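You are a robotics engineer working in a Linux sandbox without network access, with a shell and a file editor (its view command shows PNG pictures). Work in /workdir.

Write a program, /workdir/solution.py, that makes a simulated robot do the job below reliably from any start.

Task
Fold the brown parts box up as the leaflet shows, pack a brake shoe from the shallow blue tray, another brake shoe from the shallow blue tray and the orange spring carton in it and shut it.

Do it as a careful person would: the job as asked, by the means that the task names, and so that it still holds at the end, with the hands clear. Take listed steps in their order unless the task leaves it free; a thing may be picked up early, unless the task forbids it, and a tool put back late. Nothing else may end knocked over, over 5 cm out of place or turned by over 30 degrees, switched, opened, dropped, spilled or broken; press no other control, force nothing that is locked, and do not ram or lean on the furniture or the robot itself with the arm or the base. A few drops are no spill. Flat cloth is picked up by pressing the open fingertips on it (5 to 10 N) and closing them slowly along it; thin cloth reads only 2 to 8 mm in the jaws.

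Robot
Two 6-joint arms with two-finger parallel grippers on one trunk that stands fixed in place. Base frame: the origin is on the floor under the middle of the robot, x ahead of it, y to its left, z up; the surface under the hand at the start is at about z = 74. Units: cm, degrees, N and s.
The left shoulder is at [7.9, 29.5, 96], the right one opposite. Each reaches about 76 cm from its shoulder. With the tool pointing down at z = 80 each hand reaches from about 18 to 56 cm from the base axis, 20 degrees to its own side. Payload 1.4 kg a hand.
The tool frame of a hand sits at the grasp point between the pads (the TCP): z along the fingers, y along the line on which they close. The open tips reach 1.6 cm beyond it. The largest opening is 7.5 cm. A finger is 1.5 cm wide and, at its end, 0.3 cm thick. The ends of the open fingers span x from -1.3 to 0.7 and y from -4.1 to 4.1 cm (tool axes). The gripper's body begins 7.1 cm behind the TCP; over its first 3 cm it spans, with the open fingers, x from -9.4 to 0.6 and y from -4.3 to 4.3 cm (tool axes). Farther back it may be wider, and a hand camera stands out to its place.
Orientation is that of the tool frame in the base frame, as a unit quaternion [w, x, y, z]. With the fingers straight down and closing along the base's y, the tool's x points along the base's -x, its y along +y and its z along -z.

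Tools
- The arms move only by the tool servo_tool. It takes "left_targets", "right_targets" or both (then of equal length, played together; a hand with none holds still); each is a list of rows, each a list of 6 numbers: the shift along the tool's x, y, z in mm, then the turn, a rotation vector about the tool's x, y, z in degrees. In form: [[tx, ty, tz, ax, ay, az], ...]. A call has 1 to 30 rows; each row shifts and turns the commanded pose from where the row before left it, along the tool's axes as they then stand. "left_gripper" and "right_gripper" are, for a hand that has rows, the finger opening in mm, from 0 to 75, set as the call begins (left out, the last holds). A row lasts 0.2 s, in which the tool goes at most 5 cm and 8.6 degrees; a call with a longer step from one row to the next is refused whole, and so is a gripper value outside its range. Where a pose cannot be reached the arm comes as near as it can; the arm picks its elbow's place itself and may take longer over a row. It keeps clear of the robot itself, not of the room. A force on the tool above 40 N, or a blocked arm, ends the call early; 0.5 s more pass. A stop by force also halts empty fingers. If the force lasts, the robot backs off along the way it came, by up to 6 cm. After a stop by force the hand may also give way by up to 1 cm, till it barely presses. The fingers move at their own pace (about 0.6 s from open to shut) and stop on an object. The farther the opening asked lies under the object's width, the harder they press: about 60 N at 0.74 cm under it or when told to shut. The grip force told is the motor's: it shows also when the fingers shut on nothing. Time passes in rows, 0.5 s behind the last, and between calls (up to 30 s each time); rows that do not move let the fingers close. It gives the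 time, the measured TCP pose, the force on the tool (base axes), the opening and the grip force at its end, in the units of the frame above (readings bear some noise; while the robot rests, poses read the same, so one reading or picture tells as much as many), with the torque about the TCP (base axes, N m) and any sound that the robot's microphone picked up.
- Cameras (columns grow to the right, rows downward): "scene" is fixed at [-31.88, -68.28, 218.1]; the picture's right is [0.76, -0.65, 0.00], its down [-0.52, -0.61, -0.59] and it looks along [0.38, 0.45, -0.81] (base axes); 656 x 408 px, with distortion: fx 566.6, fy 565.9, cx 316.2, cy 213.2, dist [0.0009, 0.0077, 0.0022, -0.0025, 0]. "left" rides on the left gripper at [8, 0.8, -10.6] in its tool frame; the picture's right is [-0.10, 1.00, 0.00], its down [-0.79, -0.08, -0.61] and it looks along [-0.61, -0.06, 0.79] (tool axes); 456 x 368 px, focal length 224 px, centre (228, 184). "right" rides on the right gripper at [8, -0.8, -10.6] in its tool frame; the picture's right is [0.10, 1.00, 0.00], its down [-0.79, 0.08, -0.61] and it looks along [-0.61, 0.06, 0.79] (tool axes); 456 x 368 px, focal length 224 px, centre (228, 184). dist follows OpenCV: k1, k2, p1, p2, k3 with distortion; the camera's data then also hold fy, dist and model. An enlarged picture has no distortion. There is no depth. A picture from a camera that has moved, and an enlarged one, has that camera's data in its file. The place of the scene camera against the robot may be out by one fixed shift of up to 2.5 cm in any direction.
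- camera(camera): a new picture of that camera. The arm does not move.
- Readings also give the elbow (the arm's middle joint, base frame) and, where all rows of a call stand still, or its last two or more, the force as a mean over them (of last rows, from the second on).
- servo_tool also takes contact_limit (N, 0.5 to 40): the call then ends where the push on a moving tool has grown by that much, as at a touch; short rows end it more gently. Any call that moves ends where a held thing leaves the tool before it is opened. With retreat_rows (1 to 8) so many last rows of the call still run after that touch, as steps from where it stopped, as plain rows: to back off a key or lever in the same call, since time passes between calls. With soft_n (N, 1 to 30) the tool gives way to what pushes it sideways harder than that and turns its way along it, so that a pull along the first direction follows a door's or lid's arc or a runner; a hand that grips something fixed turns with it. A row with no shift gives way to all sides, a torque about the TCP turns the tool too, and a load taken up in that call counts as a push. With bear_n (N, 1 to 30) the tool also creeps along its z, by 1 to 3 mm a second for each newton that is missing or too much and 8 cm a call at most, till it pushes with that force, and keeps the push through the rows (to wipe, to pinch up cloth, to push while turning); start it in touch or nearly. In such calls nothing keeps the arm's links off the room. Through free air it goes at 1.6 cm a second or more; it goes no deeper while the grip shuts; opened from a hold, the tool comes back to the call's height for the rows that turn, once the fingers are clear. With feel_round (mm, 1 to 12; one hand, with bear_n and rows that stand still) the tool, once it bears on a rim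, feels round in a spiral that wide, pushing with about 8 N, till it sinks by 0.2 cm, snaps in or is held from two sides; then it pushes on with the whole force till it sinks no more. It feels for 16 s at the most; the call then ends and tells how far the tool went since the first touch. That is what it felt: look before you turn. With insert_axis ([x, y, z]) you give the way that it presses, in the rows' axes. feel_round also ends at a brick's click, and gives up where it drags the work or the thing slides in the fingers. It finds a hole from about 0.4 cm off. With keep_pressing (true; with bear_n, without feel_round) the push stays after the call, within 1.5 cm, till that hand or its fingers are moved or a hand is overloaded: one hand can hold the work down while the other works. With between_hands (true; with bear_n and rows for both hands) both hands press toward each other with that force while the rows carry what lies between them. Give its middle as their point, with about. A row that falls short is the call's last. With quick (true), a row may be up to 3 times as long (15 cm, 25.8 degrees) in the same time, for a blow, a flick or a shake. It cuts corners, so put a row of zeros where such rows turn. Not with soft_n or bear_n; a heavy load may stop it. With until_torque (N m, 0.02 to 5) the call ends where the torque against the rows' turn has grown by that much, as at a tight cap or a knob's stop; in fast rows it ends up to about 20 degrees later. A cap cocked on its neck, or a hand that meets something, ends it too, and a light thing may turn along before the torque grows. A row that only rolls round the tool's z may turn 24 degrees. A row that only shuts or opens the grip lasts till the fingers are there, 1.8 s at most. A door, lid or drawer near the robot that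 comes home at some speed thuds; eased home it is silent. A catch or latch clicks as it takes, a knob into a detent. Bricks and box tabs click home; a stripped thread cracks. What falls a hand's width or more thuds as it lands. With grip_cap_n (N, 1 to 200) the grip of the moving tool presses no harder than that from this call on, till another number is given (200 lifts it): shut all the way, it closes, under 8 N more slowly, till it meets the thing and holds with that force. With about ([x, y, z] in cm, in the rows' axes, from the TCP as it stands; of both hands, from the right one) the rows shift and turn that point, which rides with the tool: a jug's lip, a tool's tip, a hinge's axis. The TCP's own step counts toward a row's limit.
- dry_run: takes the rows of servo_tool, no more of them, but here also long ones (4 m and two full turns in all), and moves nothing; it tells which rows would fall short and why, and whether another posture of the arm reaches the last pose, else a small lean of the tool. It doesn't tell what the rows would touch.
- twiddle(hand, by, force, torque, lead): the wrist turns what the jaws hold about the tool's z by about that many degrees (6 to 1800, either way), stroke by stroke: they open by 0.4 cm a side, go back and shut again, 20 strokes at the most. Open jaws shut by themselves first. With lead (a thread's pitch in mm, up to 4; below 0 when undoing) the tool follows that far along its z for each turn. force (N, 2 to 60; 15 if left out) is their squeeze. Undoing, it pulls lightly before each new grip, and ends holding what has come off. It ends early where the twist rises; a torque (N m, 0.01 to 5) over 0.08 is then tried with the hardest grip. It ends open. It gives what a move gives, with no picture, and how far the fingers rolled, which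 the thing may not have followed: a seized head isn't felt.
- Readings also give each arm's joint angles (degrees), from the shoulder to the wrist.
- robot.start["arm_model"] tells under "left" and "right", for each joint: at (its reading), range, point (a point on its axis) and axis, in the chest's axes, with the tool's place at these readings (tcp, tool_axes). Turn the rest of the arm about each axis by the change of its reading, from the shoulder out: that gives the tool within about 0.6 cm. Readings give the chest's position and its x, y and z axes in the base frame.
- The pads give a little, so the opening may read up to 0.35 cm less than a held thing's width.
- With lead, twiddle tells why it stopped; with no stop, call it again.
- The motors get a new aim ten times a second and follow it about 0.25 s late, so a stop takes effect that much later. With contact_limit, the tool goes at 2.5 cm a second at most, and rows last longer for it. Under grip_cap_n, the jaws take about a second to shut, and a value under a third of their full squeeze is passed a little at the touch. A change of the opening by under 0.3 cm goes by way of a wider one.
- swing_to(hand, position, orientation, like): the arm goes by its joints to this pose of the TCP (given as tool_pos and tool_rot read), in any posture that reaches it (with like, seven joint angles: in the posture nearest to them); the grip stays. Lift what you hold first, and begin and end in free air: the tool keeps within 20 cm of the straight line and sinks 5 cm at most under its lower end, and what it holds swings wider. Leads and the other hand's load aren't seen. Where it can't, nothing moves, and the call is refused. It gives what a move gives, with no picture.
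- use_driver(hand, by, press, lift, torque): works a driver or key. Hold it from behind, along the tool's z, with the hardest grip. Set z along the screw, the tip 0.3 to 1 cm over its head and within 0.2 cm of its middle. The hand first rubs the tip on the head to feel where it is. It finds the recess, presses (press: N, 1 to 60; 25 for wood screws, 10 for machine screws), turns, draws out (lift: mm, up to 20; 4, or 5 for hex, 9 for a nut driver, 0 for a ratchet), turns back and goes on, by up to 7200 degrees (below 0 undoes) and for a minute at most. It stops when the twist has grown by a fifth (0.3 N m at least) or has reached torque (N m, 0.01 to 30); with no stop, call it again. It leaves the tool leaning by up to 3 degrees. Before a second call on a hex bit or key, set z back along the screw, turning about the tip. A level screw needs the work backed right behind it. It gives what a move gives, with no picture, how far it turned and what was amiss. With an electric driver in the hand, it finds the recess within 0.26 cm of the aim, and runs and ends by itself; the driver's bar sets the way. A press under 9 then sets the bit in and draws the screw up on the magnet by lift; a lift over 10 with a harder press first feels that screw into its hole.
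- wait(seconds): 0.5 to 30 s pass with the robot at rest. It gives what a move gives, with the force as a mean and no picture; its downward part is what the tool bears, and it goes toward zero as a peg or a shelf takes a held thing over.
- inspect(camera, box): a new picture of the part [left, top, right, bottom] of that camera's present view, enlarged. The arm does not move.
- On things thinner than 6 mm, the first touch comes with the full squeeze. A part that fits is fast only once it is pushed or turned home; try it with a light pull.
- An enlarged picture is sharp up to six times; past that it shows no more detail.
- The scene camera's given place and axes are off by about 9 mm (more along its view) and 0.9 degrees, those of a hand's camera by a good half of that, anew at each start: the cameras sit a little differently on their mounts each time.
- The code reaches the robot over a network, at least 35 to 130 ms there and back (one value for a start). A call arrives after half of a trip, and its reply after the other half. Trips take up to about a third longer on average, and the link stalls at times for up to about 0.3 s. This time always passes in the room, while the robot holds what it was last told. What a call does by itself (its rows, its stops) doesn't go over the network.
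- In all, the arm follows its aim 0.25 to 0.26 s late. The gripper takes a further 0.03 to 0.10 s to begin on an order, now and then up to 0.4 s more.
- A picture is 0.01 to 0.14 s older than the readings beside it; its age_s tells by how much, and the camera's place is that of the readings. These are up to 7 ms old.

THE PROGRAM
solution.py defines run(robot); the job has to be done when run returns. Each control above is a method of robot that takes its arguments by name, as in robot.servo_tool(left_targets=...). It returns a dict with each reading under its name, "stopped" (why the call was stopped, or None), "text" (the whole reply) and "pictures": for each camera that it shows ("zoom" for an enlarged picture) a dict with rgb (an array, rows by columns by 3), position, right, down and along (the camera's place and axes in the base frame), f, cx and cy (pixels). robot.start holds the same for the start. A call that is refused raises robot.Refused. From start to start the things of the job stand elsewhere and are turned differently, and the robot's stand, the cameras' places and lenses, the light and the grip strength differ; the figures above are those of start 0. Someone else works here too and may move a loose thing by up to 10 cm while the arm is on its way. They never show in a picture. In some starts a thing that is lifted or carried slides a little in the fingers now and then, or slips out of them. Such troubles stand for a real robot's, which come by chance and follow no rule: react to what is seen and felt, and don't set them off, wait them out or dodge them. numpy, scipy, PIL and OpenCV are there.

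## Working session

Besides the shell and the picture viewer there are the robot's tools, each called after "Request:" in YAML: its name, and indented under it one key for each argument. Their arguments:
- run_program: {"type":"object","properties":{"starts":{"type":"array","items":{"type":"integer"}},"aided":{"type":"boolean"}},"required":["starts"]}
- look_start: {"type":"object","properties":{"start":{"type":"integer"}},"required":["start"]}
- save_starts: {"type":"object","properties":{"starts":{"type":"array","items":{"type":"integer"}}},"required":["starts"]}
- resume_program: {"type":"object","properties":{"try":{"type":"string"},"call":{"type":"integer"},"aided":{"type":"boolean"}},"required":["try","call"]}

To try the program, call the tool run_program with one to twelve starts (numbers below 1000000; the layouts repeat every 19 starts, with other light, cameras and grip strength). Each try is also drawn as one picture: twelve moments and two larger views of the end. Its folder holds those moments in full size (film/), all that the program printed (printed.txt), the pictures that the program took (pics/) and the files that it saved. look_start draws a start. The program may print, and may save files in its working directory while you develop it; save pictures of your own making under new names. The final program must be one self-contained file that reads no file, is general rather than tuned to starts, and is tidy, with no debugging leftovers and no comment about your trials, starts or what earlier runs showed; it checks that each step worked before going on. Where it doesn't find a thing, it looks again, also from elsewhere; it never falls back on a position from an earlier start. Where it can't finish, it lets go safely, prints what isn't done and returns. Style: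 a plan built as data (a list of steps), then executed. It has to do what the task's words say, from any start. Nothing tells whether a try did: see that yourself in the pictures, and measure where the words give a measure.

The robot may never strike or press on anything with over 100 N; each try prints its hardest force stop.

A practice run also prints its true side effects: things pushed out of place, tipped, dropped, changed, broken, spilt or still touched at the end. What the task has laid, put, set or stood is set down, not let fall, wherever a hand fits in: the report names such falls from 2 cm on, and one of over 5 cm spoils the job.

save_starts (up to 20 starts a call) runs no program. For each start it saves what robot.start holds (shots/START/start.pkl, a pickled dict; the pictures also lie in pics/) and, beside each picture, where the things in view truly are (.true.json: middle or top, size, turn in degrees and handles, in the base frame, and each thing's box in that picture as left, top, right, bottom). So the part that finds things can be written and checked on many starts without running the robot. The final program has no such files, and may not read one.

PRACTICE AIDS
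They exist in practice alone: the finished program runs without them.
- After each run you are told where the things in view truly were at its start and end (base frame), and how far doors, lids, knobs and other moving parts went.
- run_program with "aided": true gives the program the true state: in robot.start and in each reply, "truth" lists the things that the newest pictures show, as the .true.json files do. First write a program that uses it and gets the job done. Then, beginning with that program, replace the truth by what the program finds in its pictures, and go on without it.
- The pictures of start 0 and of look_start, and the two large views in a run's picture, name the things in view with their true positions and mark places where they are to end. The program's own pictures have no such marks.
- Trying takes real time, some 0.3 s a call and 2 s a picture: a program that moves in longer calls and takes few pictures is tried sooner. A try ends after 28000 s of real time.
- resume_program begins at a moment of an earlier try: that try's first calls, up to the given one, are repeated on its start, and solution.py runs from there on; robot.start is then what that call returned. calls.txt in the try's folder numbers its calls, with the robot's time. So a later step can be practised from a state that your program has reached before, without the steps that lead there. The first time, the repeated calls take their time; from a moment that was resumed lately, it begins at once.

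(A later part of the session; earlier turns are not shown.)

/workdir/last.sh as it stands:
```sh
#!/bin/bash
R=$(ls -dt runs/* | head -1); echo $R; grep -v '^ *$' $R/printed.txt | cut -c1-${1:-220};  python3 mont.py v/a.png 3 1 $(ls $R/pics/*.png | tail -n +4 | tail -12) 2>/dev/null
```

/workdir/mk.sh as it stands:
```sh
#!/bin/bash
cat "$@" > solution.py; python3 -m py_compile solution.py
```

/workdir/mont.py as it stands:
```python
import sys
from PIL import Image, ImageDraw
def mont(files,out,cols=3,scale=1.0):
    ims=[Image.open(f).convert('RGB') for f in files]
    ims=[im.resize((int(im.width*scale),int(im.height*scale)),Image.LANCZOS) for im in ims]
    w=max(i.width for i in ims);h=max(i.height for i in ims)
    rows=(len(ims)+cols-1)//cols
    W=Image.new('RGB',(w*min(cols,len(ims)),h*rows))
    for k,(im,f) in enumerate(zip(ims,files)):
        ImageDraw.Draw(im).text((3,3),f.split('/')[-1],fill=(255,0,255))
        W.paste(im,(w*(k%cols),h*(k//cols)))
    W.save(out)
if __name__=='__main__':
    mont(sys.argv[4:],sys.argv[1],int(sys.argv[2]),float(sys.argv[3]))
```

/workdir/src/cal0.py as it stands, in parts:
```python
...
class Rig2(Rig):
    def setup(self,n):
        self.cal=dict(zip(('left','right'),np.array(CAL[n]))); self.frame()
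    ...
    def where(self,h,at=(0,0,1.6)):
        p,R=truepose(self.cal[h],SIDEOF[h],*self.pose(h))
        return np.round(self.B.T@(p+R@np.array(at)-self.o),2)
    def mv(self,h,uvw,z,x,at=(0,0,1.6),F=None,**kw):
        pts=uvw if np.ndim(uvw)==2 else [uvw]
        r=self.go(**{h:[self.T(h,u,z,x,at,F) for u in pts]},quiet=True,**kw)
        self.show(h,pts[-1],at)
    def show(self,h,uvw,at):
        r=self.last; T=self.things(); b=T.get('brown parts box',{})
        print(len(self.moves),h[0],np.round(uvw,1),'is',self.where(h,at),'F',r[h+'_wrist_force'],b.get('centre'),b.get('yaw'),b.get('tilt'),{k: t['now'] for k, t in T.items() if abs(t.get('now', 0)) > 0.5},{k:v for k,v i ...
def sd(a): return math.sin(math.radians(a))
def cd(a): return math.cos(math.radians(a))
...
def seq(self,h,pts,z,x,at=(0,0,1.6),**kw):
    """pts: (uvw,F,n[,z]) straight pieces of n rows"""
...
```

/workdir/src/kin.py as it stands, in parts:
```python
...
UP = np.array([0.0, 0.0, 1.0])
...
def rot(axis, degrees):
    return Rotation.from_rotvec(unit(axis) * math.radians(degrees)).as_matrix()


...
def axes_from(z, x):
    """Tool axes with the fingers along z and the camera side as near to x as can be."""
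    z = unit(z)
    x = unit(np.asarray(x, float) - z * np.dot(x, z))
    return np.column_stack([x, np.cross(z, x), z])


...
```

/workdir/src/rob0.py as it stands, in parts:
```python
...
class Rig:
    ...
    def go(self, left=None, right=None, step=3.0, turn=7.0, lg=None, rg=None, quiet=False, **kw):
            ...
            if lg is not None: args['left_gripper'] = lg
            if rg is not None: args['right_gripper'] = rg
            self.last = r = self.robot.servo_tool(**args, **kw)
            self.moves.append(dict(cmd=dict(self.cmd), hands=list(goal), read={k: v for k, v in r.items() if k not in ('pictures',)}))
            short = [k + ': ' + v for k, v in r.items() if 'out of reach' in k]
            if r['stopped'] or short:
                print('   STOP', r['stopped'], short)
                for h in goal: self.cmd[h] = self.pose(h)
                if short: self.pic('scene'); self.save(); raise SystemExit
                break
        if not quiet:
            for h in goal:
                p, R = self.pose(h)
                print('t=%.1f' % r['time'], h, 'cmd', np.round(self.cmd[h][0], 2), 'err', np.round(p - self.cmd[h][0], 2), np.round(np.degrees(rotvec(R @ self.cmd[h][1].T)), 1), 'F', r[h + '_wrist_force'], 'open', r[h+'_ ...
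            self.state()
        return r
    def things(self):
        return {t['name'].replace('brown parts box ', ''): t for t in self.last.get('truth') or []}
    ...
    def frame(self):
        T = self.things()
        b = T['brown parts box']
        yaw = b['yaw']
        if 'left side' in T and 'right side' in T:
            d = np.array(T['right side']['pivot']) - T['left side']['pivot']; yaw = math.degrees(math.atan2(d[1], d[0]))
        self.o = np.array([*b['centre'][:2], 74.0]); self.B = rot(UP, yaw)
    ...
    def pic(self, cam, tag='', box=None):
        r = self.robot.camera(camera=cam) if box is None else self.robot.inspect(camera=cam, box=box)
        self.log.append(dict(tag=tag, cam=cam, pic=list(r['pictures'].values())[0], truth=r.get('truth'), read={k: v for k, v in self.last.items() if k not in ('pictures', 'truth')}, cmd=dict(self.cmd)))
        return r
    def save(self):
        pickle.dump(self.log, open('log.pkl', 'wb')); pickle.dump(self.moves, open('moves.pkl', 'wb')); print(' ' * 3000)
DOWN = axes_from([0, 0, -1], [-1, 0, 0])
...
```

Request:
run_program:
  starts: [12]
  aided: true

```text
start 12: the program ran to its end; ended at 69 s after 46 calls; force stops 0; side effects: kit box is still touched; kit box right front ear is still touched; picture: runs/014_start12/film.png
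truly, at the start (base frame, cm): brown parts box middle [33.1, 17.9, 74.1], turned -4.0 degrees; brake shoe middle [37.2, -21.4, 75.4], turned 109.0 degrees; brown parts box inside top [33.1, 18.1, 74.3], turned -4.0 degrees; brake shoe middle [46.3, -18.7, 75.4], turned 102.0 degrees; orange spring carton middle [55.4, -16.1, 75.4], turned 102.0 degrees; green t-shirt middle [35.5, -53.3, 79.3], its own corners (two of the hem, then the upper outer ends) [[42.1, -52.4, 74.6], [40.9, -49.8, 74.5], [44.2, -53.5, 74.5], [37.7, -42.7, 79.8]], the middle of its top edge [32.3, -49.6, 84.7], 11% lying open; brown parts box front wall middle [32.4, 6.2, 74.1], turned to -0.0 degrees (shut 90.0, open 0.0); large white tub middle [48.5, -54.0, 78.2], turned -90.0 degrees; brown parts box wall top middle [32.2, 3.3, 74.1], turned to -0.0 degrees (shut 90.0, open 0.0); brown parts box inner wall middle [32.0, 0.5, 74.1], turned to -0.0 degrees (shut 90.0, open 0.0); brown parts box left side middle [20.9, 18.7, 74.1], turned to 0.0 degrees (shut 90.0, open 0.0); brown parts box right front ear middle [44.5, 5.4, 74.1], turned to -0.0 degrees (shut 90.0, open 0.0); brown parts box right side middle [45.3, 17.1, 74.1], turned to 0.0 degrees (shut 90.0, open 0.0); brown parts box back wall middle [33.9, 29.6, 74.1], turned to -0.0 degrees (shut 90.0, open 0.0); red t-shirt middle [59.3, -53.4, 79.3], its own corners (two of the hem, then the upper outer ends) [[58.4, -46.9, 74.6], [55.8, -48.1, 74.5], [59.5, -44.8, 74.5], [48.7, -51.3, 79.8]], the middle of its top edge [55.6, -56.7, 84.7], 11% lying open; brown parts box left back ear middle [21.7, 30.4, 74.1], turned to 0.0 degrees (shut 90.0, open 0.0)
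truly, at the end (base frame, cm): brown parts box middle [33.1, 18.1, 74.1], turned -3.0 degrees; brake shoe middle [37.2, -21.4, 75.4], turned 109.0 degrees; brown parts box inside top [33.2, 18.3, 74.3], turned -3.0 degrees; brake shoe middle [46.3, -18.7, 75.4], turned 102.0 degrees; orange spring carton middle [55.4, -16.1, 75.4], turned 102.0 degrees; brown parts box right front ear middle [44.6, 5.6, 74.2], turned to -0.0 degrees (shut 90.0, open 0.0); brown parts box back wall middle [33.8, 29.8, 74.1], turned to 0.1 degrees (shut 90.0, open 0.0); brown parts box front wall middle [32.4, 6.4, 74.2], turned to 0.0 degrees (shut 90.0, open 0.0); brown parts box right side middle [45.3, 17.4, 74.1], turned to 0.0 degrees (shut 90.0, open 0.0); brown parts box wall top middle [32.3, 3.5, 74.2], turned to -0.1 degrees (shut 90.0, open 0.0); brown parts box left side middle [20.9, 18.8, 74.2], turned to 0.1 degrees (shut 90.0, open 0.0); brown parts box inner wall middle [32.1, 0.7, 74.2], turned to 0.1 degrees (shut 90.0, open 0.0); brown parts box right back ear middle [46.0, 29.0, 74.2], turned to 0.1 degrees (shut 90.0, open 0.0); brown parts box left back ear middle [21.7, 30.5, 74.2], turned to 0.1 degrees (shut 90.0, open 0.0); brown parts box lid middle [34.5, 41.0, 74.1], turned to -0.0 degrees (shut 90.0, open 0.0); brown parts box right lid wing middle [45.7, 40.6, 74.1], turned to -0.0 degrees (shut 90.0, open 0.0)
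truly, parts that move: brown parts box front wall turns from 90 (shut) to 0 (open) degrees: -0 at the start, -0 to 3.4 on the way, 0 at the end; brown parts box wall top turns from 90 (shut) to 0 (open) degrees: -0 at the start, -0.1 to 3 on the way, -0.1 at the end; brown parts box inner wall turns from 90 (shut) to 0 (open) degrees: -0 at the start, -0 to 2.7 on the way, 0.1 at the end; brown parts box left side turns from 90 (shut) to 0 (open) degrees: 0 at the start, 0 to 0.1 on the way, 0.1 at the end; brown parts box right front ear turns from 90 (shut) to 0 (open) degrees: -0 at the start, -0 to 9.3 on the way, -0 at the end; brown parts box right side turns from 90 (shut) to 0 (open) degrees: 0 at the start, 0 to 0.1 on the way, 0 at the end; brown parts box back wall turns from 90 (shut) to 0 (open) degrees: -0 at the start, -0 to 0.1 on the way, 0.1 at the end; brown parts box left back ear turns from 90 (shut) to 0 (open) degrees: 0 at the start, 0 to 0.1 on the way, 0.1 at the end
```

```bash
cd /workdir && ./last.sh 190
```

```text
runs/014_start12
2 l [0 4 1] is [0.12 4.   1.2 ] F [-0.9, 0.3, 1.4] [33.1, 17.9, 74.1] -4.0 0 {} 
3 l [0.  4.  0.3] is [0.13 4.03 0.19] F [-1.6, 0.0, 19.3] [33.1, 17.9, 74.1] -4.0 0 {} 
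4 r [  0. -21.   5.] is [  0.33 -21.02   5.11] F [0.7, -0.8, 1.5] [33.1, 17.9, 74.1] -4.0 0 {} 
5 r [  0.  -21.    0.8] is [  0.13 -20.94   0.86] F [0.4, -0.2, 1.2] [33.1, 17.9, 74.1] -4.0 0 {} 
6 r [  0.  -19.8   0. ] is [ -0.13 -19.57   0.57] F [-3.2, -8.7, 4.3] [33.1, 17.9, 74.1] -4.0 0 {} 
7 r [  0.  -19.7   1.5] is [ -0.1  -19.45   1.63] F [-2.8, -5.7, -0.4] [33.1, 17.9, 74.1] -4.0 0 {'inner wall': 2.4, 'wall top': 2.6, 'front wall': 2.7} 
8 r [  0.  -20.8   1. ] is [  0.15 -20.6    1.19] F [-0.4, 1.0, -0.9] [33.1, 17.9, 74.1] -4.0 0 {'inner wall': 1.2, 'wall top': 1.1, 'front wall': 0.6} 
9 r [  0.  -19.8   0. ] is [  0.07 -19.69   0.35] F [-0.8, -8.6, 2.8] [33.1, 17.9, 74.1] -4.0 0 {} 
10 r [  0.  -19.7   1.5] is [  0.1  -19.61   1.41] F [-1.3, -7.7, -2.1] [33.1, 17.9, 74.1] -4.0 0 {'inner wall': 2.2, 'wall top': 2.5, 'front wall': 2.9} 
11 r [  0.  -20.8   1. ] is [  0.26 -20.69   0.89] F [0.6, 0.6, 0.3] [33.1, 17.9, 74.1] -4.0 0 {'inner wall': 1.2, 'wall top': 1.1, 'front wall': 0.6} 
12 r [  0.  -19.8   0. ] is [ -0.01 -19.68   0.34] F [-0.9, -8.3, 4.1] [33.1, 18.0, 74.1] -4.0 0 {} 
13 r [  0.  -19.7   1.5] is [  0.03 -19.56   1.51] F [-0.6, -6.9, -0.9] [33.1, 18.0, 74.1] -4.0 0 {'inner wall': 2.7, 'wall top': 3.0, 'front wall': 3.4} 
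14 r [  0.  -20.8   1. ] is [  0.03 -20.68   1.03] F [0.4, 0.1, 0.3] [33.1, 18.0, 74.1] -4.0 0 {'inner wall': 1.1, 'wall top': 1.0} 
15 r [  0.  -17.3   0.2] is [  0.07 -17.33   0.59] F [-0.5, -1.1, 0.6] [33.1, 18.0, 74.1] -4.0 0 {} 
16 r [  0.  -16.3   3. ] is [ -0.05 -16.42   2.86] F [0.0, -0.4, -0.6] [33.1, 18.0, 74.1] -4.0 0 {} 
17 r [  0.  -20.8   1. ] is [  0.18 -20.64   1.16] F [1.6, 0.2, 0.8] [33.1, 18.0, 74.1] -4.0 0 {} 
18 r [ 12.  -15.9   5. ] is [ 12.03 -15.85   5.05] F [-4.3, -1.0, 1.3] [33.1, 18.0, 74.1] -4.0 0 {} 
19 r [ 12.  -15.9   0.8] is [ 12.08 -15.85   1.01] F [-2.7, -0.5, 2.4] [33.1, 18.0, 74.1] -4.0 0 {} 
20 r [ 12.  -14.7   0. ] is [ 11.87 -14.42   0.57] F [-1.6, -7.4, 3.7] [33.1, 18.0, 74.1] -4.0 0 {} 
21 r [ 12.  -14.6   1.5] is [ 11.97 -14.27   1.57] F [-0.3, -5.1, -1.8] [33.1, 18.1, 74.1] -4.0 0 {'right front ear': 8.2} 
22 r [ 12.  -15.7   1. ] is [ 12.11 -15.64   0.95] F [3.0, 1.4, -1.0] [33.1, 18.1, 74.1] -4.0 0 {} 
23 r [ 12.  -14.7   0. ] is [ 11.71 -14.38   0.57] F [-3.3, -5.9, 3.8] [33.1, 18.1, 74.1] -4.0 0 {} 
24 r [ 12.  -14.6   1.5] is [ 11.77 -14.19   1.64] F [-3.4, -7.5, 1.2] [33.1, 18.1, 74.1] -3.0 0 {'right front ear': 9.3} 
25 r [ 12.  -15.7   1. ] is [ 11.93 -15.54   0.98] F [-1.5, 0.4, 0.6] [33.1, 18.1, 74.1] -3.0 0 {} 
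26 r [ 12.  -14.7   0. ] is [ 11.88 -14.28   0.56] F [-3.1, -6.7, 3.7] [33.1, 18.1, 74.1] -3.0 0 {} 
27 r [ 12.  -14.6   1.5] is [ 11.87 -12.15   3.15] F [1.0, 0.2, -0.6] [33.1, 18.1, 74.1] -3.0 0 {} 
28 r [ 12.  -15.7   1. ] is [ 12.14 -15.52   1.29] F [0.5, 0.7, -1.9] [33.1, 18.1, 74.1] -3.0 0 {} 
29 r [ 12.  -12.2   0.2] is [ 12.23 -12.33   0.61] F [-2.1, -2.2, 1.1] [33.1, 18.1, 74.1] -3.0 0 {} 
30 r [ 12.  -10.6   1.9] is [ 12.05 -10.66   1.65] F [0.0, -0.3, -1.0] [33.1, 18.1, 74.1] -3.0 0 {} 
31 r [ 12.  -13.    0.7] is [ 12.03 -12.75   0.71] F [3.8, 2.4, -0.9] [33.1, 18.1, 74.1] -3.0 0 {} 
32 r [12.  -9.5  2.5] is [12.2  -9.55  2.73] F [-2.3, -2.2, 1.6] [33.1, 18.1, 74.1] -3.0 0 {} 
33 r [ 12.  -13.    0.7] is [ 12.16 -12.87   0.62] F [-3.7, -0.5, 1.9] [33.1, 18.1, 74.1] -3.0 0 {} 
34 r [12.  -8.4  2.6] is [12.14 -8.4   2.89] F [-0.6, 0.0, 0.1] [33.1, 18.1, 74.1] -3.0 0 {} 
35 r [ 12.  -13.    0.7] is [ 12.03 -12.77   0.66] F [1.4, 1.3, -1.0] [33.1, 18.1, 74.1] -3.0 0 {} 
36 r [12.  -7.2  2. ] is [12.13 -7.2   2.47] F [-1.6, -1.1, 0.9] [33.1, 18.1, 74.1] -3.0 0 {} 
37 r [ 12.  -13.    0.7] is [ 12.12 -12.64   0.71] F [3.2, 2.0, -0.7] [33.1, 18.1, 74.1] -3.0 0 {} 
37 r [0 0 0] is [ 12.09 -12.69   0.66] F [1.7, 1.4, -0.3] [33.1, 18.1, 74.1] -3.0 0 {} 
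```

View /workdir/v/a.png

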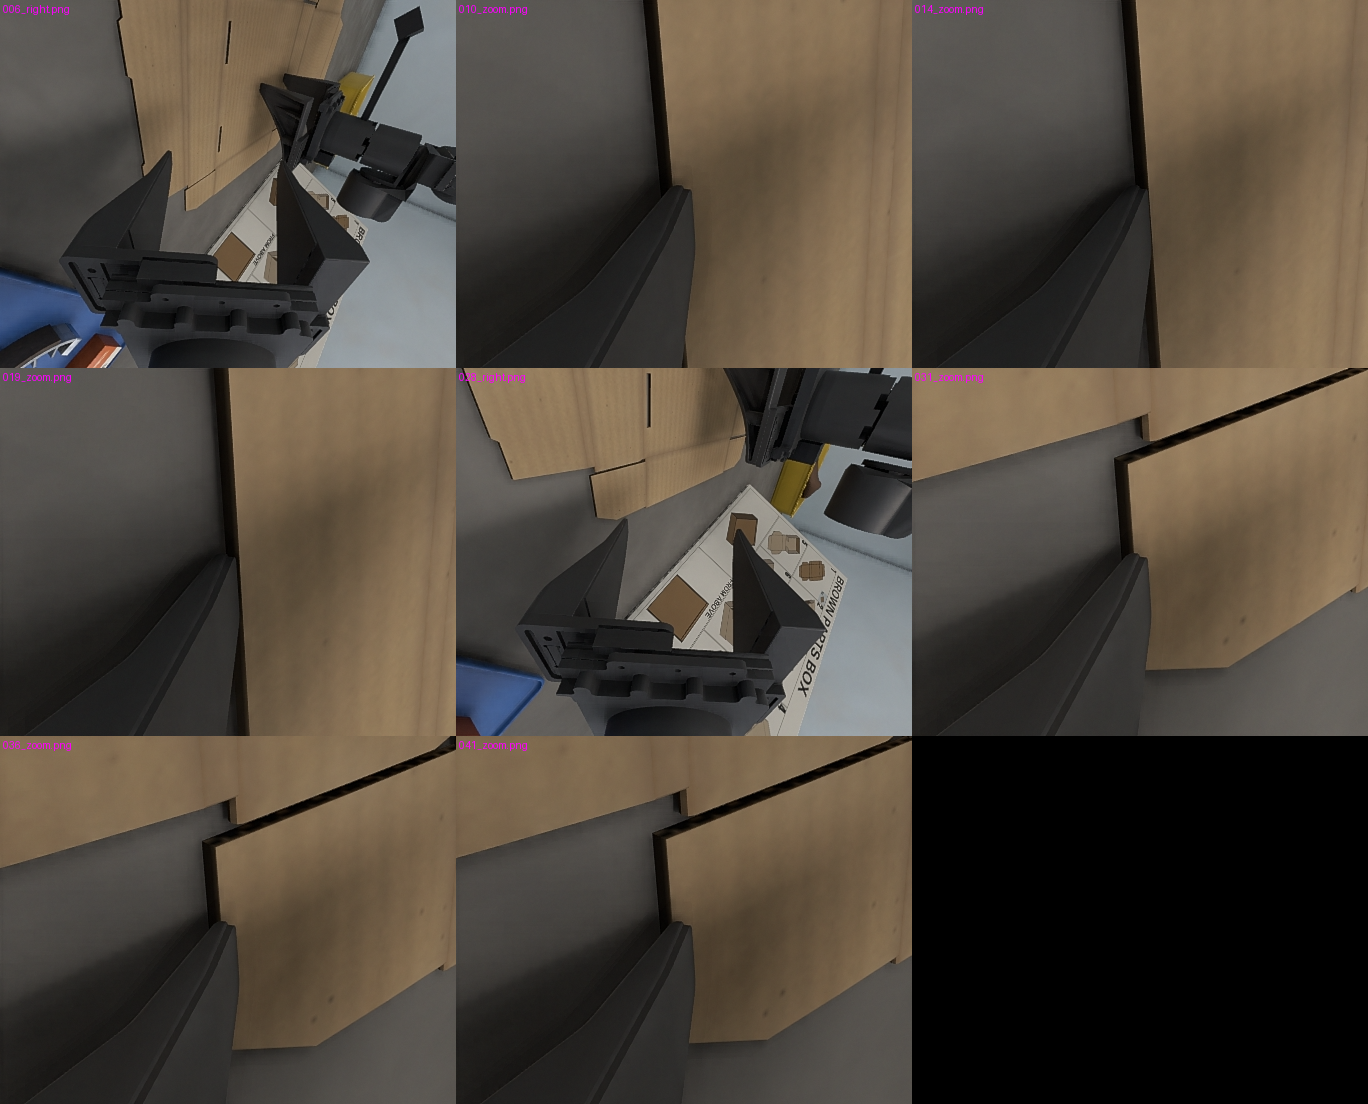

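```bash
cd /workdir && cat > exp/e12.py <<'EOF'
def roll(g,h,hinge,d,x,opening,t0,t1,P=20,cap=12,inset=0.8):
    hinge=np.array(hinge,float); d=np.array(d,float)
    Z=lambda t: -d*sd(t)-UP*cd(t)
    sy=np.sign(axes_from(Z(0),x)[:,1]@d)
    AT=lambda o:(-0.15,sy*(o/2+0.15),1.6)
    G=h[0]+'g'
    piv=hinge+d*inset+UP*0.25
    g.mv(h,piv+UP*6,Z(t0),x,AT(opening),**{G:opening*10})
    g.mv(h,piv+UP*0.8,Z(t0),x,AT(opening))
    g.seq(h,[(piv,[0,0,-3],2),(piv,[0,0,-P*0.6],3)],Z(t0),x,AT(opening))
    g.seq(h,[(piv,[0,0,-P],6)],Z(t0),x,AT(opening),grip_cap_n=cap,**{G:0})
    o=g.last[h+'_opening']; print('open',o,g.last[h+'_grip_force'])
    for t in np.linspace(t0,t1,4)[1:]:
        g.seq(h,[(piv,[0,0,-P],4,Z(t))],Z(t),x,AT(o)); o=g.last[h+'_opening']; print('open',o)
    g.pic(h)
    g.seq(h,[(piv,[0,0,-3],4)],Z(t1),x,AT(7),**{G:70})
    g.mv(h,piv+UP*6,Z(t1/2),x,AT(7))
def run(robot):
    g=Rig2(robot); g.setup(12)
    g.go(left=([33,22,92],DOWN),right=([30,-20,96],DOWN),lg=75,rg=75,quiet=True)
    g.pic('scene')
    for k,(o,t0,t1) in enumerate(((6.4,-3,40),(6.4,-8,40),(6,-8,40),(5,0,40))):
        roll(g,'left',[9.65,0,0],[-1,0,0],[0,-1,0],o,t0,t1)
        g.frame()
    g.last=robot.wait(seconds=20); g.show('left',[0,0,0],(0,0,0))
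    g.save()
EOF
./mk.sh src/kin.py src/rob0.py src/cal0.py exp/e12.py
```

```text
(no output)
```

Request:
run_program:
  starts: [12]
  aided: true

```text
start 12: the program ran to its end; ended at 51 s after 30 calls; force stops 0; side effects: kit box right side is still touched; picture: runs/015_start12/film.png
truly, at the start (base frame, cm): brown parts box middle [33.1, 17.9, 74.1], turned -4.0 degrees; brake shoe middle [37.2, -21.4, 75.4], turned 109.0 degrees; brown parts box inside top [33.1, 18.1, 74.3], turned -4.0 degrees; brake shoe middle [46.3, -18.7, 75.4], turned 102.0 degrees; orange spring carton middle [55.4, -16.1, 75.4], turned 102.0 degrees; green t-shirt middle [35.5, -53.3, 79.3], its own corners (two of the hem, then the upper outer ends) [[42.1, -52.4, 74.6], [40.9, -49.8, 74.5], [44.2, -53.5, 74.5], [37.7, -42.7, 79.8]], the middle of its top edge [32.3, -49.6, 84.7], 11% lying open; brown parts box front wall middle [32.4, 6.2, 74.1], turned to -0.0 degrees (shut 90.0, open 0.0); large white tub middle [48.5, -54.0, 78.2], turned -90.0 degrees; brown parts box wall top middle [32.2, 3.3, 74.1], turned to -0.0 degrees (shut 90.0, open 0.0); brown parts box inner wall middle [32.0, 0.5, 74.1], turned to -0.0 degrees (shut 90.0, open 0.0); brown parts box left side middle [20.9, 18.7, 74.1], turned to 0.0 degrees (shut 90.0, open 0.0); brown parts box right front ear middle [44.5, 5.4, 74.1], turned to -0.0 degrees (shut 90.0, open 0.0); brown parts box right side middle [45.3, 17.1, 74.1], turned to 0.0 degrees (shut 90.0, open 0.0); brown parts box back wall middle [33.9, 29.6, 74.1], turned to -0.0 degrees (shut 90.0, open 0.0); red t-shirt middle [59.3, -53.4, 79.3], its own corners (two of the hem, then the upper outer ends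) [[58.4, -46.9, 74.6], [55.8, -48.1, 74.5], [59.5, -44.8, 74.5], [48.7, -51.3, 79.8]], the middle of its top edge [55.6, -56.7, 84.7], 11% lying open; brown parts box left back ear middle [21.7, 30.4, 74.1], turned to 0.0 degrees (shut 90.0, open 0.0)
truly, at the end (base frame, cm): brown parts box middle [22.5, 21.9, 74.2], turned -11.0 degrees; brake shoe middle [37.2, -21.4, 75.4], turned 109.0 degrees; brake shoe middle [46.3, -18.7, 75.4], turned 102.0 degrees; orange spring carton middle [55.4, -16.1, 75.4], turned 102.0 degrees; brown parts box right side middle [34.5, 19.6, 74.4], turned to 4.6 degrees (shut 90.0, open 0.0); brown parts box right front ear middle [32.2, 8.0, 74.4], turned to 1.1 degrees (shut 90.0, open 0.0); brown parts box right back ear middle [36.7, 31.0, 74.4], turned to 1.3 degrees (shut 90.0, open 0.0); brown parts box front wall middle [20.2, 10.4, 74.2], turned to 0.1 degrees (shut 90.0, open 0.0); brown parts box back wall middle [24.7, 33.4, 74.1], turned to -0.0 degrees (shut 90.0, open 0.0); brown parts box wall top middle [19.7, 7.6, 74.2], turned to -0.0 degrees (shut 90.0, open 0.0); brown parts box inner wall middle [19.1, 4.8, 74.2], turned to -0.0 degrees (shut 90.0, open 0.0); brown parts box right lid wing middle [37.9, 42.6, 74.2], turned to 0.9 degrees (shut 90.0, open 0.0); brown parts box lid middle [26.9, 44.4, 74.1], turned to 0.0 degrees (shut 90.0, open 0.0); shallow blue tray middle [46.3, -18.7, 74.5], turned 106.0 degrees; brown parts box left lid wing middle [16.0, 46.9, 74.2], turned to -0.0 degrees (shut 90.0, open 0.0); box leaflet middle [68.2, 20.9, 87.3], turned -79.0 degrees
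truly, parts that move: brown parts box front wall turns from 90 (shut) to 0 (open) degrees: -0 at the start, -0 to 0.1 on the way, 0.1 at the end; brown parts box wall top turns from 90 (shut) to 0 (open) degrees: -0 at the start, -0 to -0 on the way, -0 at the end; brown parts box inner wall turns from 90 (shut) to 0 (open) degrees: -0 at the start, -0 to -0 on the way, -0 at the end; brown parts box left side turns from 90 (shut) to 0 (open) degrees: 0 at the start, 0 to 0 on the way, 0 at the end; brown parts box right front ear turns from 90 (shut) to 0 (open) degrees: -0 at the start, -0 to 1.1 on the way, 1.1 at the end; brown parts box right side turns from 90 (shut) to 0 (open) degrees: 0 at the start, 0 to 16.1 on the way, 4.6 at the end; brown parts box back wall turns from 90 (shut) to 0 (open) degrees: -0 at the start, -0 to 0.1 on the way, -0 at the end; brown parts box left back ear turns from 90 (shut) to 0 (open) degrees: 0 at the start, 0 to 0.1 on the way, 0.1 at the end
```

```bash
cd /workdir && ./last.sh 190
```

```text
runs/015_start12
2 l [8.8 0.  6.2] is [8.71 0.22 6.41] F [-3.0, 0.8, 0.3] [33.1, 17.9, 74.1] -4.0 0 {} 
3 l [8.8 0.  1. ] is [8.95 0.12 1.43] F [0.2, -0.4, 1.0] [33.1, 17.9, 74.1] -4.0 0 {} 
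4 l [8.8 0.  0.2] is [8.97 0.38 0.15] F [-1.9, 0.4, 14.7] [33.1, 17.9, 74.1] -4.0 0 {} 
5 l [8.8 0.  0.2] is [8.83 0.28 0.07] F [-5.4, 0.9, 21.4] [33.4, 17.9, 74.1] -4.0 0 {} 
open 5.5 11.5
6 l [8.8 0.  0.2] is [8.99 0.26 0.08] F [2.4, 1.7, 18.7] [33.4, 17.9, 74.1] -4.0 0 {'right side': 16.1} 
open 5.44
7 l [8.8 0.  0.2] is [ 8.15  0.46 -0.38] F [-0.2, 0.5, 17.3] [33.2, 18.0, 74.1] -4.0 0 {'right side': 5.3} 
open 3.84
   STOP stopped in row 4 (left hand): the arm was blocked (hand on something outside); the commanded pose is now the measured one []
8 l [8.8 0.  0.2] is [ 8.72  0.21 -0.25] F [0.4, -0.2, 0.4] [33.3, 18.0, 74.1] -3.0 0 {'right side': 5.3} {'stops so far': 1, 'stopped in row 4 (left hand)': 'the arm was blocked (hand on so
open 0.02
9 l [8.8 0.  0.2] is [8.82 0.34 0.31] F [-1.1, 1.5, 6.5] [32.8, 18.1, 74.1] -4.0 0 {'right side': 5.3} {'stops so far': 1}
10 l [8.8 0.  6.2] is [7.68 0.31 4.95] F [-0.6, 0.7, -1.9] [32.6, 18.1, 74.1] -4.0 0 {'right side': 5.3} {'stops so far': 1}
11 l [8.8 0.  6.2] is [7.74 0.21 5.28] F [-0.9, -0.6, -0.1] [32.6, 18.1, 74.1] -4.0 0 {'right side': 5.3} {'stops so far': 1}
12 l [8.8 0.  1. ] is [7.89 0.13 1.42] F [-1.6, 0.9, 8.8] [32.6, 18.1, 74.2] -4.0 0 {} {'stops so far': 1}
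13 l [8.8 0.  0.2] is [7.98 0.4  1.19] F [-2.5, 1.3, 22.6] [32.6, 18.1, 74.2] -4.0 1 {} {'stops so far': 1}
14 l [8.8 0.  0.2] is [10.19  0.25  0.28] F [0.8, 1.7, 23.0] [32.6, 18.1, 74.2] -4.0 1 {} {'stops so far': 1}
open 1.1 0.0
   STOP stopped in row 5 (left hand): the arm was blocked (hand on something outside); the commanded pose is now the measured one []
15 l [8.8 0.  0.2] is [13.96 -0.15  0.48] F [1.1, -0.7, 0.8] [32.5, 18.0, 74.2] -4.0 0 {'right side': 3.3} {'stops so far': 2, 'stopped in row 5 (left hand)': 'the arm was blocked (hand on s
open 0.0
   STOP stopped in row 6 (left hand): the arm was blocked (hand on something outside); the commanded pose is now the measured one []
16 l [8.8 0.  0.2] is [10.04  0.68  0.74] F [0.7, 0.4, 0.0] [28.2, 19.5, 74.1] -5.0 0 {'right side': 4.1, 'right lid wing': 0.8} {'stops so far': 3, 'stopped in row 6 (left hand)': 'the arm 
open 0.0
   STOP stopped in row 6 (left hand): the arm was blocked (hand on something outside); the commanded pose is now the measured one []
17 l [8.8 0.  0.2] is [9.08 0.77 0.59] F [0.5, 0.6, 1.5] [27.0, 20.1, 74.2] -7.0 0 {'right side': 2.9, 'right lid wing': 0.8} {'stops so far': 4, 'stopped in row 6 (left hand)': 'the arm was
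open 0.0
18 l [8.8 0.  0.2] is [8.58 0.69 0.05] F [-1.8, 3.5, 9.9] [26.4, 20.4, 74.3] -8.0 1 {'right side': 0.8, 'right back ear': 1.0, 'right lid wing': 0.9} {'stops so far': 4}
19 l [8.8 0.  6.2] is [7.94 0.01 5.13] F [-0.9, 0.3, -1.5] [25.5, 20.5, 74.1] -10.0 0 {'right side': 5.0, 'right back ear': 1.0, 'right lid wing': 0.9} {'stops so far': 4}
20 l [8.8 0.  6.2] is [ 8.09 -0.1   5.87] F [-3.9, 1.9, 0.3] [25.5, 20.5, 74.1] -10.0 0 {'right side': 5.0, 'right back ear': 1.0, 'right lid wing': 0.9} {'stops so far': 4}
21 l [8.8 0.  1. ] is [8.06 0.01 1.48] F [-2.4, 0.3, 5.7] [25.5, 20.5, 74.3] -10.0 1 {'right side': 1.1, 'right back ear': 1.4, 'right lid wing': 0.9} {'stops so far': 4}
22 l [8.8 0.  0.2] is [ 8.22 -0.02  1.22] F [-1.2, 1.2, 20.1] [25.4, 20.6, 74.3] -10.0 1 {'right side': 0.9, 'right back ear': 1.3, 'right lid wing': 0.9} {'stops so far': 4}
23 l [8.8 0.  0.2] is [9.68 0.   0.59] F [-2.9, 1.6, 27.0] [25.4, 20.6, 74.3] -10.0 1 {'right side': 0.8, 'right back ear': 1.3, 'right lid wing': 0.9} {'stops so far': 4}
open 2.74 0.2
24 l [8.8 0.  0.2] is [10.13 -0.04 -0.21] F [2.7, -1.0, 11.9] [25.4, 20.6, 74.3] -10.0 1 {'right side': 0.9, 'right back ear': 1.3, 'right lid wing': 0.9} {'stops so far': 4}
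open 0.03
   STOP stopped in row 4 (left hand): the arm was blocked (hand on something outside); the commanded pose is now the measured one []
25 l [8.8 0.  0.2] is [10.03  0.16  0.6 ] F [1.2, -0.5, 0.4] [23.4, 21.3, 74.2] -10.0 0 {'right side': 5.0, 'right back ear': 1.3, 'right lid wing': 0.9} {'stops so far': 5, 'stopped in row 
open 0.03
   STOP stopped in row 6 (left hand): the arm was blocked (hand on something outside); the commanded pose is now the measured one ["left hand out of reach, approached as far as the arm can: 
```

```bash
cd /workdir
sed -i 's/if short: self.pic/if short or r["stopped"]: self.pic/' src/rob0.py
cat > exp/e13.py <<'EOF'
def ratchet(g,h,hinge,d,x,L,strokes,P=16,cap=9,inset=1.0):
    hinge=np.array(hinge,float); d=np.array(d,float)
    Z=lambda t: -d*sd(t)-UP*cd(t)
    sy=np.sign(axes_from(Z(0),x)[:,1]@d)
    AT=lambda o:(-0.15,sy*o/2,1.6)
    G=h[0]+'g'; o=L+inset
    piv=hinge+d*inset+UP*0.25
    g.mv(h,piv-d+UP*6,Z(-6),x,AT(o),**{G:o*10}); g.pic(h)
    g.mv(h,piv-d+UP*1,Z(-6),x,AT(o))
    g.seq(h,[(piv-d+UP*.35,[0,0,-2.5],2),(piv+UP*.35+d*0.3,list(2.5*d-2.5*UP),4)],Z(-6),x,AT(o))
    piv=np.array([*g.where(h,AT(o))[:2],0.25])
    g.seq(h,[(piv,[0,0,-P],3,Z(-2.5))],Z(-2.5),x,AT(o))
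    for t0,t1 in strokes:
        g.seq(h,[(piv,[0,0,-P],5)],Z(t0),x,AT(o),grip_cap_n=cap,**{G:0})
        o=g.last[h+'_opening']; print('open',o,g.last[h+'_grip_force'])
        Q=min(P,6/max(sd(t1),.1))
        g.seq(h,[(piv,[0,0,-Q],int((t1-t0)/5),Z(t1))],Z(t1),x,AT(o)); o=g.last[h+'_opening']; print('open',o)
        o=7.0
        g.seq(h,[(piv,[0,0,-8],3,Z(t1)),(piv,[0,0,-8],int((t1-t0)/5),Z(t0))],Z(t1),x,AT(o),**{G:o*10})
    g.pic(h)
    g.mv(h,piv+UP*7,Z(0),x,AT(7))
def run(robot):
    g=Rig2(robot); g.setup(12)
    g.go(left=([33,22,92],DOWN),right=([30,-20,96],DOWN),lg=75,rg=75,quiet=True)
    g.pic('scene')
    ratchet(g,'left',[9.65,0,0],[-1,0,0],[0,-1,0],5.1,[(-2.5,15),(-2,28),(-2,35),(-2,35),(-2,35),(-2,45)])
    g.last=robot.wait(seconds=20); g.show('left',[0,0,0],(0,0,0))
    g.save()
EOF
./mk.sh src/kin.py src/rob0.py src/cal0.py exp/e13.py
```

```text
(no output)
```

Request:
run_program:
  starts: [12]
  aided: true

```text
start 12: the program ran to its end; ended at 76 s after 28 calls; force stops 0; side effects: none; picture: runs/016_start12/film.png
truly, at the start (base frame, cm): brown parts box middle [33.1, 17.9, 74.1], turned -4.0 degrees; brake shoe middle [37.2, -21.4, 75.4], turned 109.0 degrees; brown parts box inside top [33.1, 18.1, 74.3], turned -4.0 degrees; brake shoe middle [46.3, -18.7, 75.4], turned 102.0 degrees; orange spring carton middle [55.4, -16.1, 75.4], turned 102.0 degrees; green t-shirt middle [35.5, -53.3, 79.3], its own corners (two of the hem, then the upper outer ends) [[42.1, -52.4, 74.6], [40.9, -49.8, 74.5], [44.2, -53.5, 74.5], [37.7, -42.7, 79.8]], the middle of its top edge [32.3, -49.6, 84.7], 11% lying open; brown parts box front wall middle [32.4, 6.2, 74.1], turned to -0.0 degrees (shut 90.0,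 open 0.0); large white tub middle [48.5, -54.0, 78.2], turned -90.0 degrees; brown parts box wall top middle [32.2, 3.3, 74.1], turned to -0.0 degrees (shut 90.0, open 0.0); brown parts box inner wall middle [32.0, 0.5, 74.1], turned to -0.0 degrees (shut 90.0, open 0.0); brown parts box left side middle [20.9, 18.7, 74.1], turned to 0.0 degrees (shut 90.0, open 0.0); brown parts box right front ear middle [44.5, 5.4, 74.1], turned to -0.0 degrees (shut 90.0, open 0.0); brown parts box right side middle [45.3, 17.1, 74.1], turned to 0.0 degrees (shut 90.0, open 0.0); brown parts box back wall middle [33.9, 29.6, 74.1], turned to -0.0 degrees (shut 90.0, open 0.0); red t-shirt middle [59.3, -53.4, 79.3], its own corners (two of the hem, then the upper outer ends) [[58.4, -46.9, 74.6], [55.8, -48.1, 74.5], [59.5, -44.8, 74.5], [48.7, -51.3, 79.8]], the middle of its top edge [55.6, -56.7, 84.7], 11% lying open; brown parts box left back ear middle [21.7, 30.4, 74.1], turned to 0.0 degrees (shut 90.0, open 0.0)
truly, at the end (base frame, cm): brown parts box middle [32.5, 18.1, 74.1], turned -2.0 degrees; brake shoe middle [37.2, -21.4, 75.4], turned 109.0 degrees; brown parts box inside top [32.5, 18.2, 74.3], turned -2.0 degrees; brake shoe middle [46.3, -18.7, 75.4], turned 102.0 degrees; orange spring carton middle [55.4, -16.1, 75.4], turned 102.0 degrees; brown parts box right side middle [44.7, 17.5, 74.2], turned to 0.2 degrees (shut 90.0, open 0.0); brown parts box right front ear middle [44.2, 5.8, 74.2], turned to 0.5 degrees (shut 90.0, open 0.0); brown parts box right back ear middle [45.2, 29.2, 74.2], turned to 0.6 degrees (shut 90.0, open 0.0); brown parts box front wall middle [32.0, 6.3, 74.2], turned to 0.0 degrees (shut 90.0, open 0.0); brown parts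 box back wall middle [33.0, 29.8, 74.1], turned to 0.0 degrees (shut 90.0, open 0.0); brown parts box wall top middle [31.9, 3.5, 74.2], turned to -0.0 degrees (shut 90.0, open 0.0); box leaflet middle [68.2, 20.9, 87.3], turned -79.0 degrees; brown parts box inner wall middle [31.8, 0.6, 74.2], turned to -0.0 degrees (shut 90.0, open 0.0); brown parts box right lid wing middle [44.7, 40.8, 74.2], turned to 0.1 degrees (shut 90.0, open 0.0); brown parts box left side middle [20.3, 18.6, 74.2], turned to 0.0 degrees (shut 90.0, open 0.0); shallow blue tray middle [46.3, -18.7, 74.5], turned 106.0 degrees
truly, parts that move: brown parts box front wall turns from 90 (shut) to 0 (open) degrees: -0 at the start, -0 to 0.1 on the way, 0 at the end; brown parts box wall top turns from 90 (shut) to 0 (open) degrees: -0 at the start, -0 to -0 on the way, -0 at the end; brown parts box inner wall turns from 90 (shut) to 0 (open) degrees: -0 at the start, -0 to -0 on the way, -0 at the end; brown parts box left side turns from 90 (shut) to 0 (open) degrees: 0 at the start, 0 to 0 on the way, 0 at the end; brown parts box right front ear turns from 90 (shut) to 0 (open) degrees: -0 at the start, -0 to 0.5 on the way, 0.5 at the end; brown parts box right side turns from 90 (shut) to 0 (open) degrees: 0 at the start, 0 to 1.1 on the way, 0.2 at the end; brown parts box back wall turns from 90 (shut) to 0 (open) degrees: -0 at the start, -0 to 0.1 on the way, 0 at the end; brown parts box left back ear turns from 90 (shut) to 0 (open) degrees: 0 at the start, 0 to 0 on the way, 0 at the end
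```

```bash
cd /workdir && ./last.sh 190
```

```text
runs/016_start12
2 l [9.6 0.  6.2] is [9.56 0.06 6.39] F [-4.1, 1.0, 0.4] [33.1, 17.9, 74.1] -4.0 0 {} 
3 l [9.6 0.  1.2] is [9.72 0.02 1.58] F [0.3, -0.1, 0.7] [33.1, 17.9, 74.1] -4.0 0 {} 
4 l [8.4 0.  0.6] is [8.74 0.13 0.51] F [2.3, -0.9, 1.5] [33.1, 17.9, 74.1] -4.0 0 {} 
5 l [8.7 0.1 0.2] is [8.95 0.34 0.09] F [2.6, -1.1, 17.6] [33.1, 17.9, 74.1] -4.0 0 {} 
6 l [8.7 0.1 0.2] is [8.94 0.27 0.1 ] F [0.8, -0.2, 16.4] [33.1, 17.9, 74.1] -4.0 0 {'right side': 1.1} 
open 5.31 6.8
7 l [8.7 0.1 0.2] is [ 8.42  0.31 -0.02] F [-2.4, -1.0, 9.2] [33.2, 18.0, 74.1] -4.0 0 {} 
open 3.7
8 l [8.7 0.1 0.2] is [9.47 0.34 0.19] F [-2.5, 1.5, 6.8] [33.2, 18.0, 74.1] -4.0 0 {} 
9 l [8.7 0.1 0.2] is [8.97 0.36 0.12] F [-3.1, 0.9, 16.3] [33.4, 18.0, 74.1] -4.0 0 {'right side': 1.0} 
open 4.98 11.3
10 l [8.7 0.1 0.2] is [ 8.98  0.31 -0.14] F [5.1, -0.5, 6.9] [33.5, 18.0, 74.1] -4.0 0 {} 
open 3.34
11 l [8.7 0.1 0.2] is [9.87 0.43 0.19] F [-2.0, 1.4, 7.4] [33.4, 18.0, 74.1] -4.0 0 {} 
12 l [8.7 0.1 0.2] is [9.22 0.41 0.12] F [1.7, -0.8, 15.6] [33.6, 18.0, 74.1] -3.0 0 {} 
open 4.98 5.1
13 l [8.7 0.1 0.2] is [ 7.87  0.56 -0.65] F [3.0, 0.7, 4.9] [32.9, 18.1, 74.1] -3.0 0 {} 
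open 1.41
14 l [8.7 0.1 0.2] is [9.47 0.63 0.2 ] F [-2.5, 1.8, 7.6] [32.7, 18.1, 74.1] -3.0 0 {} 
15 l [8.7 0.1 0.2] is [8.85 0.74 0.14] F [1.4, 1.4, 16.5] [33.1, 18.0, 74.1] -3.0 0 {} 
open 4.8 8.7
16 l [8.7 0.1 0.2] is [ 8.31  0.7  -0.45] F [5.2, -0.6, 1.8] [33.0, 18.0, 74.2] -2.0 0 {} 
open 2.19
17 l [8.7 0.1 0.2] is [9.64 0.74 0.2 ] F [-3.2, 1.7, 7.6] [32.9, 18.0, 74.1] -2.0 0 {} 
18 l [8.7 0.1 0.2] is [9.   0.83 0.11] F [-3.9, 2.8, 17.6] [33.3, 18.0, 74.1] -2.0 0 {} 
open 4.92 1.0
19 l [8.7 0.1 0.2] is [ 8.03  0.78 -0.63] F [1.5, -0.8, 5.2] [33.0, 18.0, 74.1] -2.0 0 {'right back ear': 0.6} 
open 1.52
20 l [8.7 0.1 0.2] is [9.69 0.81 0.23] F [-1.4, 3.0, 7.5] [33.0, 18.0, 74.1] -2.0 0 {'right back ear': 0.6} 
21 l [8.7 0.1 0.2] is [9.01 0.88 0.15] F [3.2, 0.2, 16.0] [33.3, 18.0, 74.1] -2.0 0 {'right back ear': 0.6} 
open 4.79 9.1
22 l [8.7 0.1 0.2] is [ 7.72  0.8  -0.85] F [1.9, -0.4, 6.8] [32.6, 18.1, 74.1] -2.0 0 {'right back ear': 0.6} 
open 1.14
23 l [8.7 0.1 0.2] is [9.28 0.87 0.21] F [-3.6, 3.1, 10.0] [32.5, 18.1, 74.1] -2.0 0 {'right back ear': 0.6} 
24 l [8.7 0.1 7.2] is [8.54 0.18 6.95] F [3.4, 0.2, -1.5] [32.5, 18.1, 74.1] -2.0 0 {'right back ear': 0.6} 
24 l [0 0 0] is [12.08  0.06  8.58] F [1.1, -0.5, 0.2] [32.5, 18.1, 74.1] -2.0 0 {'right back ear': 0.6} 
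```

```bash
cd /workdir && cat > exp/e14.py <<'EOF'
def ang(g,name): return g.things().get(name,{}).get('now')
def trial(g,h,name,hinge,d,x,L,cap,t0,P=16,inset=1.6):
    hinge=np.array(hinge,float); d=np.array(d,float)
    Z=lambda t: -d*sd(t)-UP*cd(t)
    sy=np.sign(axes_from(Z(0),x)[:,1]@d)
    AT=lambda o:(-0.15,sy*o/2,1.6)
    G=h[0]+'g'; o=L+inset+0.5
    piv=hinge+d*inset+UP*0.25
    g.mv(h,piv+UP*1.2,Z(t0),x,AT(o),**{G:o*10})
    g.seq(h,[(piv,[0,0,-3],2),(piv,[0,0,-P],3)],Z(t0),x,AT(o))
    g.seq(h,[(piv,[0,0,-P],8)],Z(t0),x,AT(o),grip_cap_n=cap,**{G:0})
    out=[]
    for t in (t0,0,3,8,14,20):
        o=g.last[h+'_opening']
        if o<5: break
        g.seq(h,[(piv,[0,0,-P],2,Z(t))],Z(t),x,AT(o))
        o=g.last[h+'_opening']
        out.append((t,ang(g,name),o,g.last[h+'_grip_force'],float(g.where(h,AT(-o))[2])))
        if t==0: g.pic(h,box=[245,130,305,180] if sy<0 else [150,130,210,180])
    g.seq(h,[(piv,[0,0,-8],3,Z(t)),(piv+UP*1.2,None,4,Z(0))],Z(t),x,AT(7.3),**{G:73})
    print('cap',cap,out,'->',ang(g,name))
    g.seq(h,[(piv+2*d+UP,None,2),(piv+2*d,[0,0,-12],3),(piv+2*d+UP*1.2,None,3)],Z(0),x,AT(7.3)); print('   flat',ang(g,name))
    g.frame()
def run(robot):
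    g=Rig2(robot); g.setup(12); Rig2.show=lambda *a:0
    g.go(left=([40,18,84],rot(UP,80)@DOWN),right=([30,-20,96],DOWN),lg=75,rg=75,quiet=True)
    g.pic('scene')
    for cap,t0 in ((3,-3),(4,-3),(5,-3),(7,-3),(12,-3),(20,-3),(5,-4.5),(7,-4.5),(12,-4.5)):
        trial(g,'left','right side',[9.65,0,0],[-1,0,0],[0,-1,0],5.1,cap,t0)
    g.save()
EOF
./mk.sh src/kin.py src/rob0.py src/cal0.py exp/e14.py
```

```text
(no output)
```

Request:
run_program:
  starts: [12]
  aided: true

```text
start 12: the program ran to its end; ended at 169 s after 88 calls; force stops 0; side effects: none; picture: runs/017_start12/film.png
truly, at the start (base frame, cm): brown parts box middle [33.1, 17.9, 74.1], turned -4.0 degrees; brake shoe middle [37.2, -21.4, 75.4], turned 109.0 degrees; brown parts box inside top [33.1, 18.1, 74.3], turned -4.0 degrees; brake shoe middle [46.3, -18.7, 75.4], turned 102.0 degrees; orange spring carton middle [55.4, -16.1, 75.4], turned 102.0 degrees; green t-shirt middle [35.5, -53.3, 79.3], its own corners (two of the hem, then the upper outer ends) [[42.1, -52.4, 74.6], [40.9, -49.8, 74.5], [44.2, -53.5, 74.5], [37.7, -42.7, 79.8]], the middle of its top edge [32.3, -49.6, 84.7], 11% lying open; brown parts box front wall middle [32.4, 6.2, 74.1], turned to -0.0 degrees (shut 90.0, open 0.0); large white tub middle [48.5, -54.0, 78.2], turned -90.0 degrees; brown parts box wall top middle [32.2, 3.3, 74.1], turned to -0.0 degrees (shut 90.0, open 0.0); brown parts box inner wall middle [32.0, 0.5, 74.1], turned to -0.0 degrees (shut 90.0, open 0.0); brown parts box left side middle [20.9, 18.7, 74.1], turned to 0.0 degrees (shut 90.0, open 0.0); brown parts box right front ear middle [44.5, 5.4, 74.1], turned to -0.0 degrees (shut 90.0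, open 0.0); brown parts box right side middle [45.3, 17.1, 74.1], turned to 0.0 degrees (shut 90.0, open 0.0); brown parts box back wall middle [33.9, 29.6, 74.1], turned to -0.0 degrees (shut 90.0, open 0.0); red t-shirt middle [59.3, -53.4, 79.3], its own corners (two of the hem, then the upper outer ends) [[58.4, -46.9, 74.6], [55.8, -48.1, 74.5], [59.5, -44.8, 74.5], [48.7, -51.3, 79.8]], the middle of its top edge [55.6, -56.7, 84.7], 11% lying open; brown parts box left back ear middle [21.7, 30.4, 74.1], turned to 0.0 degrees (shut 90.0, open 0.0)
truly, at the end (base frame, cm): brown parts box middle [32.5, 18.3, 74.1], turned -4.0 degrees; brake shoe middle [37.2, -21.4, 75.4], turned 109.0 degrees; brown parts box inside top [32.6, 18.4, 74.3], turned -4.0 degrees; brake shoe middle [46.3, -18.7, 75.4], turned 102.0 degrees; orange spring carton middle [55.4, -16.1, 75.4], turned 102.0 degrees; brown parts box right side middle [44.7, 17.4, 74.2], turned to 0.0 degrees (shut 90.0, open 0.0); brown parts box right back ear middle [45.5, 29.1, 74.2], turned to 0.3 degrees (shut 90.0, open 0.0); brown parts box right front ear middle [43.9, 5.7, 74.2], turned to 0.2 degrees (shut 90.0, open 0.0); brown parts box back wall middle [33.3, 30.0, 74.2], turned to 0.0 degrees (shut 90.0, open 0.0); brown parts box front wall middle [31.8, 6.6, 74.2], turned to 0.0 degrees (shut 90.0, open 0.0); brown parts box wall top middle [31.6, 3.7, 74.2], turned to -0.0 degrees (shut 90.0, open 0.0); brown parts box inner wall middle [31.4, 0.8, 74.2], turned to -0.0 degrees (shut 90.0, open 0.0); brown parts box left side middle [20.3, 19.1, 74.2], turned to 0.0 degrees (shut 90.0, open 0.0); brown parts box right lid wing middle [45.3, 40.7, 74.2], turned to 0.1 degrees (shut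 90.0, open 0.0); brown parts box lid middle [34.1, 41.1, 74.2], turned to -0.0 degrees (shut 90.0, open 0.0); brown parts box left back ear middle [21.1, 30.7, 74.2], turned to 0.3 degrees (shut 90.0, open 0.0)
truly, parts that move: brown parts box front wall turns from 90 (shut) to 0 (open) degrees: -0 at the start, -0 to 0.3 on the way, 0 at the end; brown parts box wall top turns from 90 (shut) to 0 (open) degrees: -0 at the start, -0 to -0 on the way, -0 at the end; brown parts box inner wall turns from 90 (shut) to 0 (open) degrees: -0 at the start, -0 to -0 on the way, -0 at the end; brown parts box left side turns from 90 (shut) to 0 (open) degrees: 0 at the start, 0 to 0.1 on the way, 0 at the end; brown parts box right front ear turns from 90 (shut) to 0 (open) degrees: -0 at the start, -0 to 0.2 on the way, 0.2 at the end; brown parts box right side turns from 90 (shut) to 0 (open) degrees: 0 at the start, 0 to 14.2 on the way, 0 at the end; brown parts box back wall turns from 90 (shut) to 0 (open) degrees: -0 at the start, -0 to 0.1 on the way, 0 at the end; brown parts box left back ear turns from 90 (shut) to 0 (open) degrees: 0 at the start, 0 to 0.3 on the way, 0.3 at the end
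```

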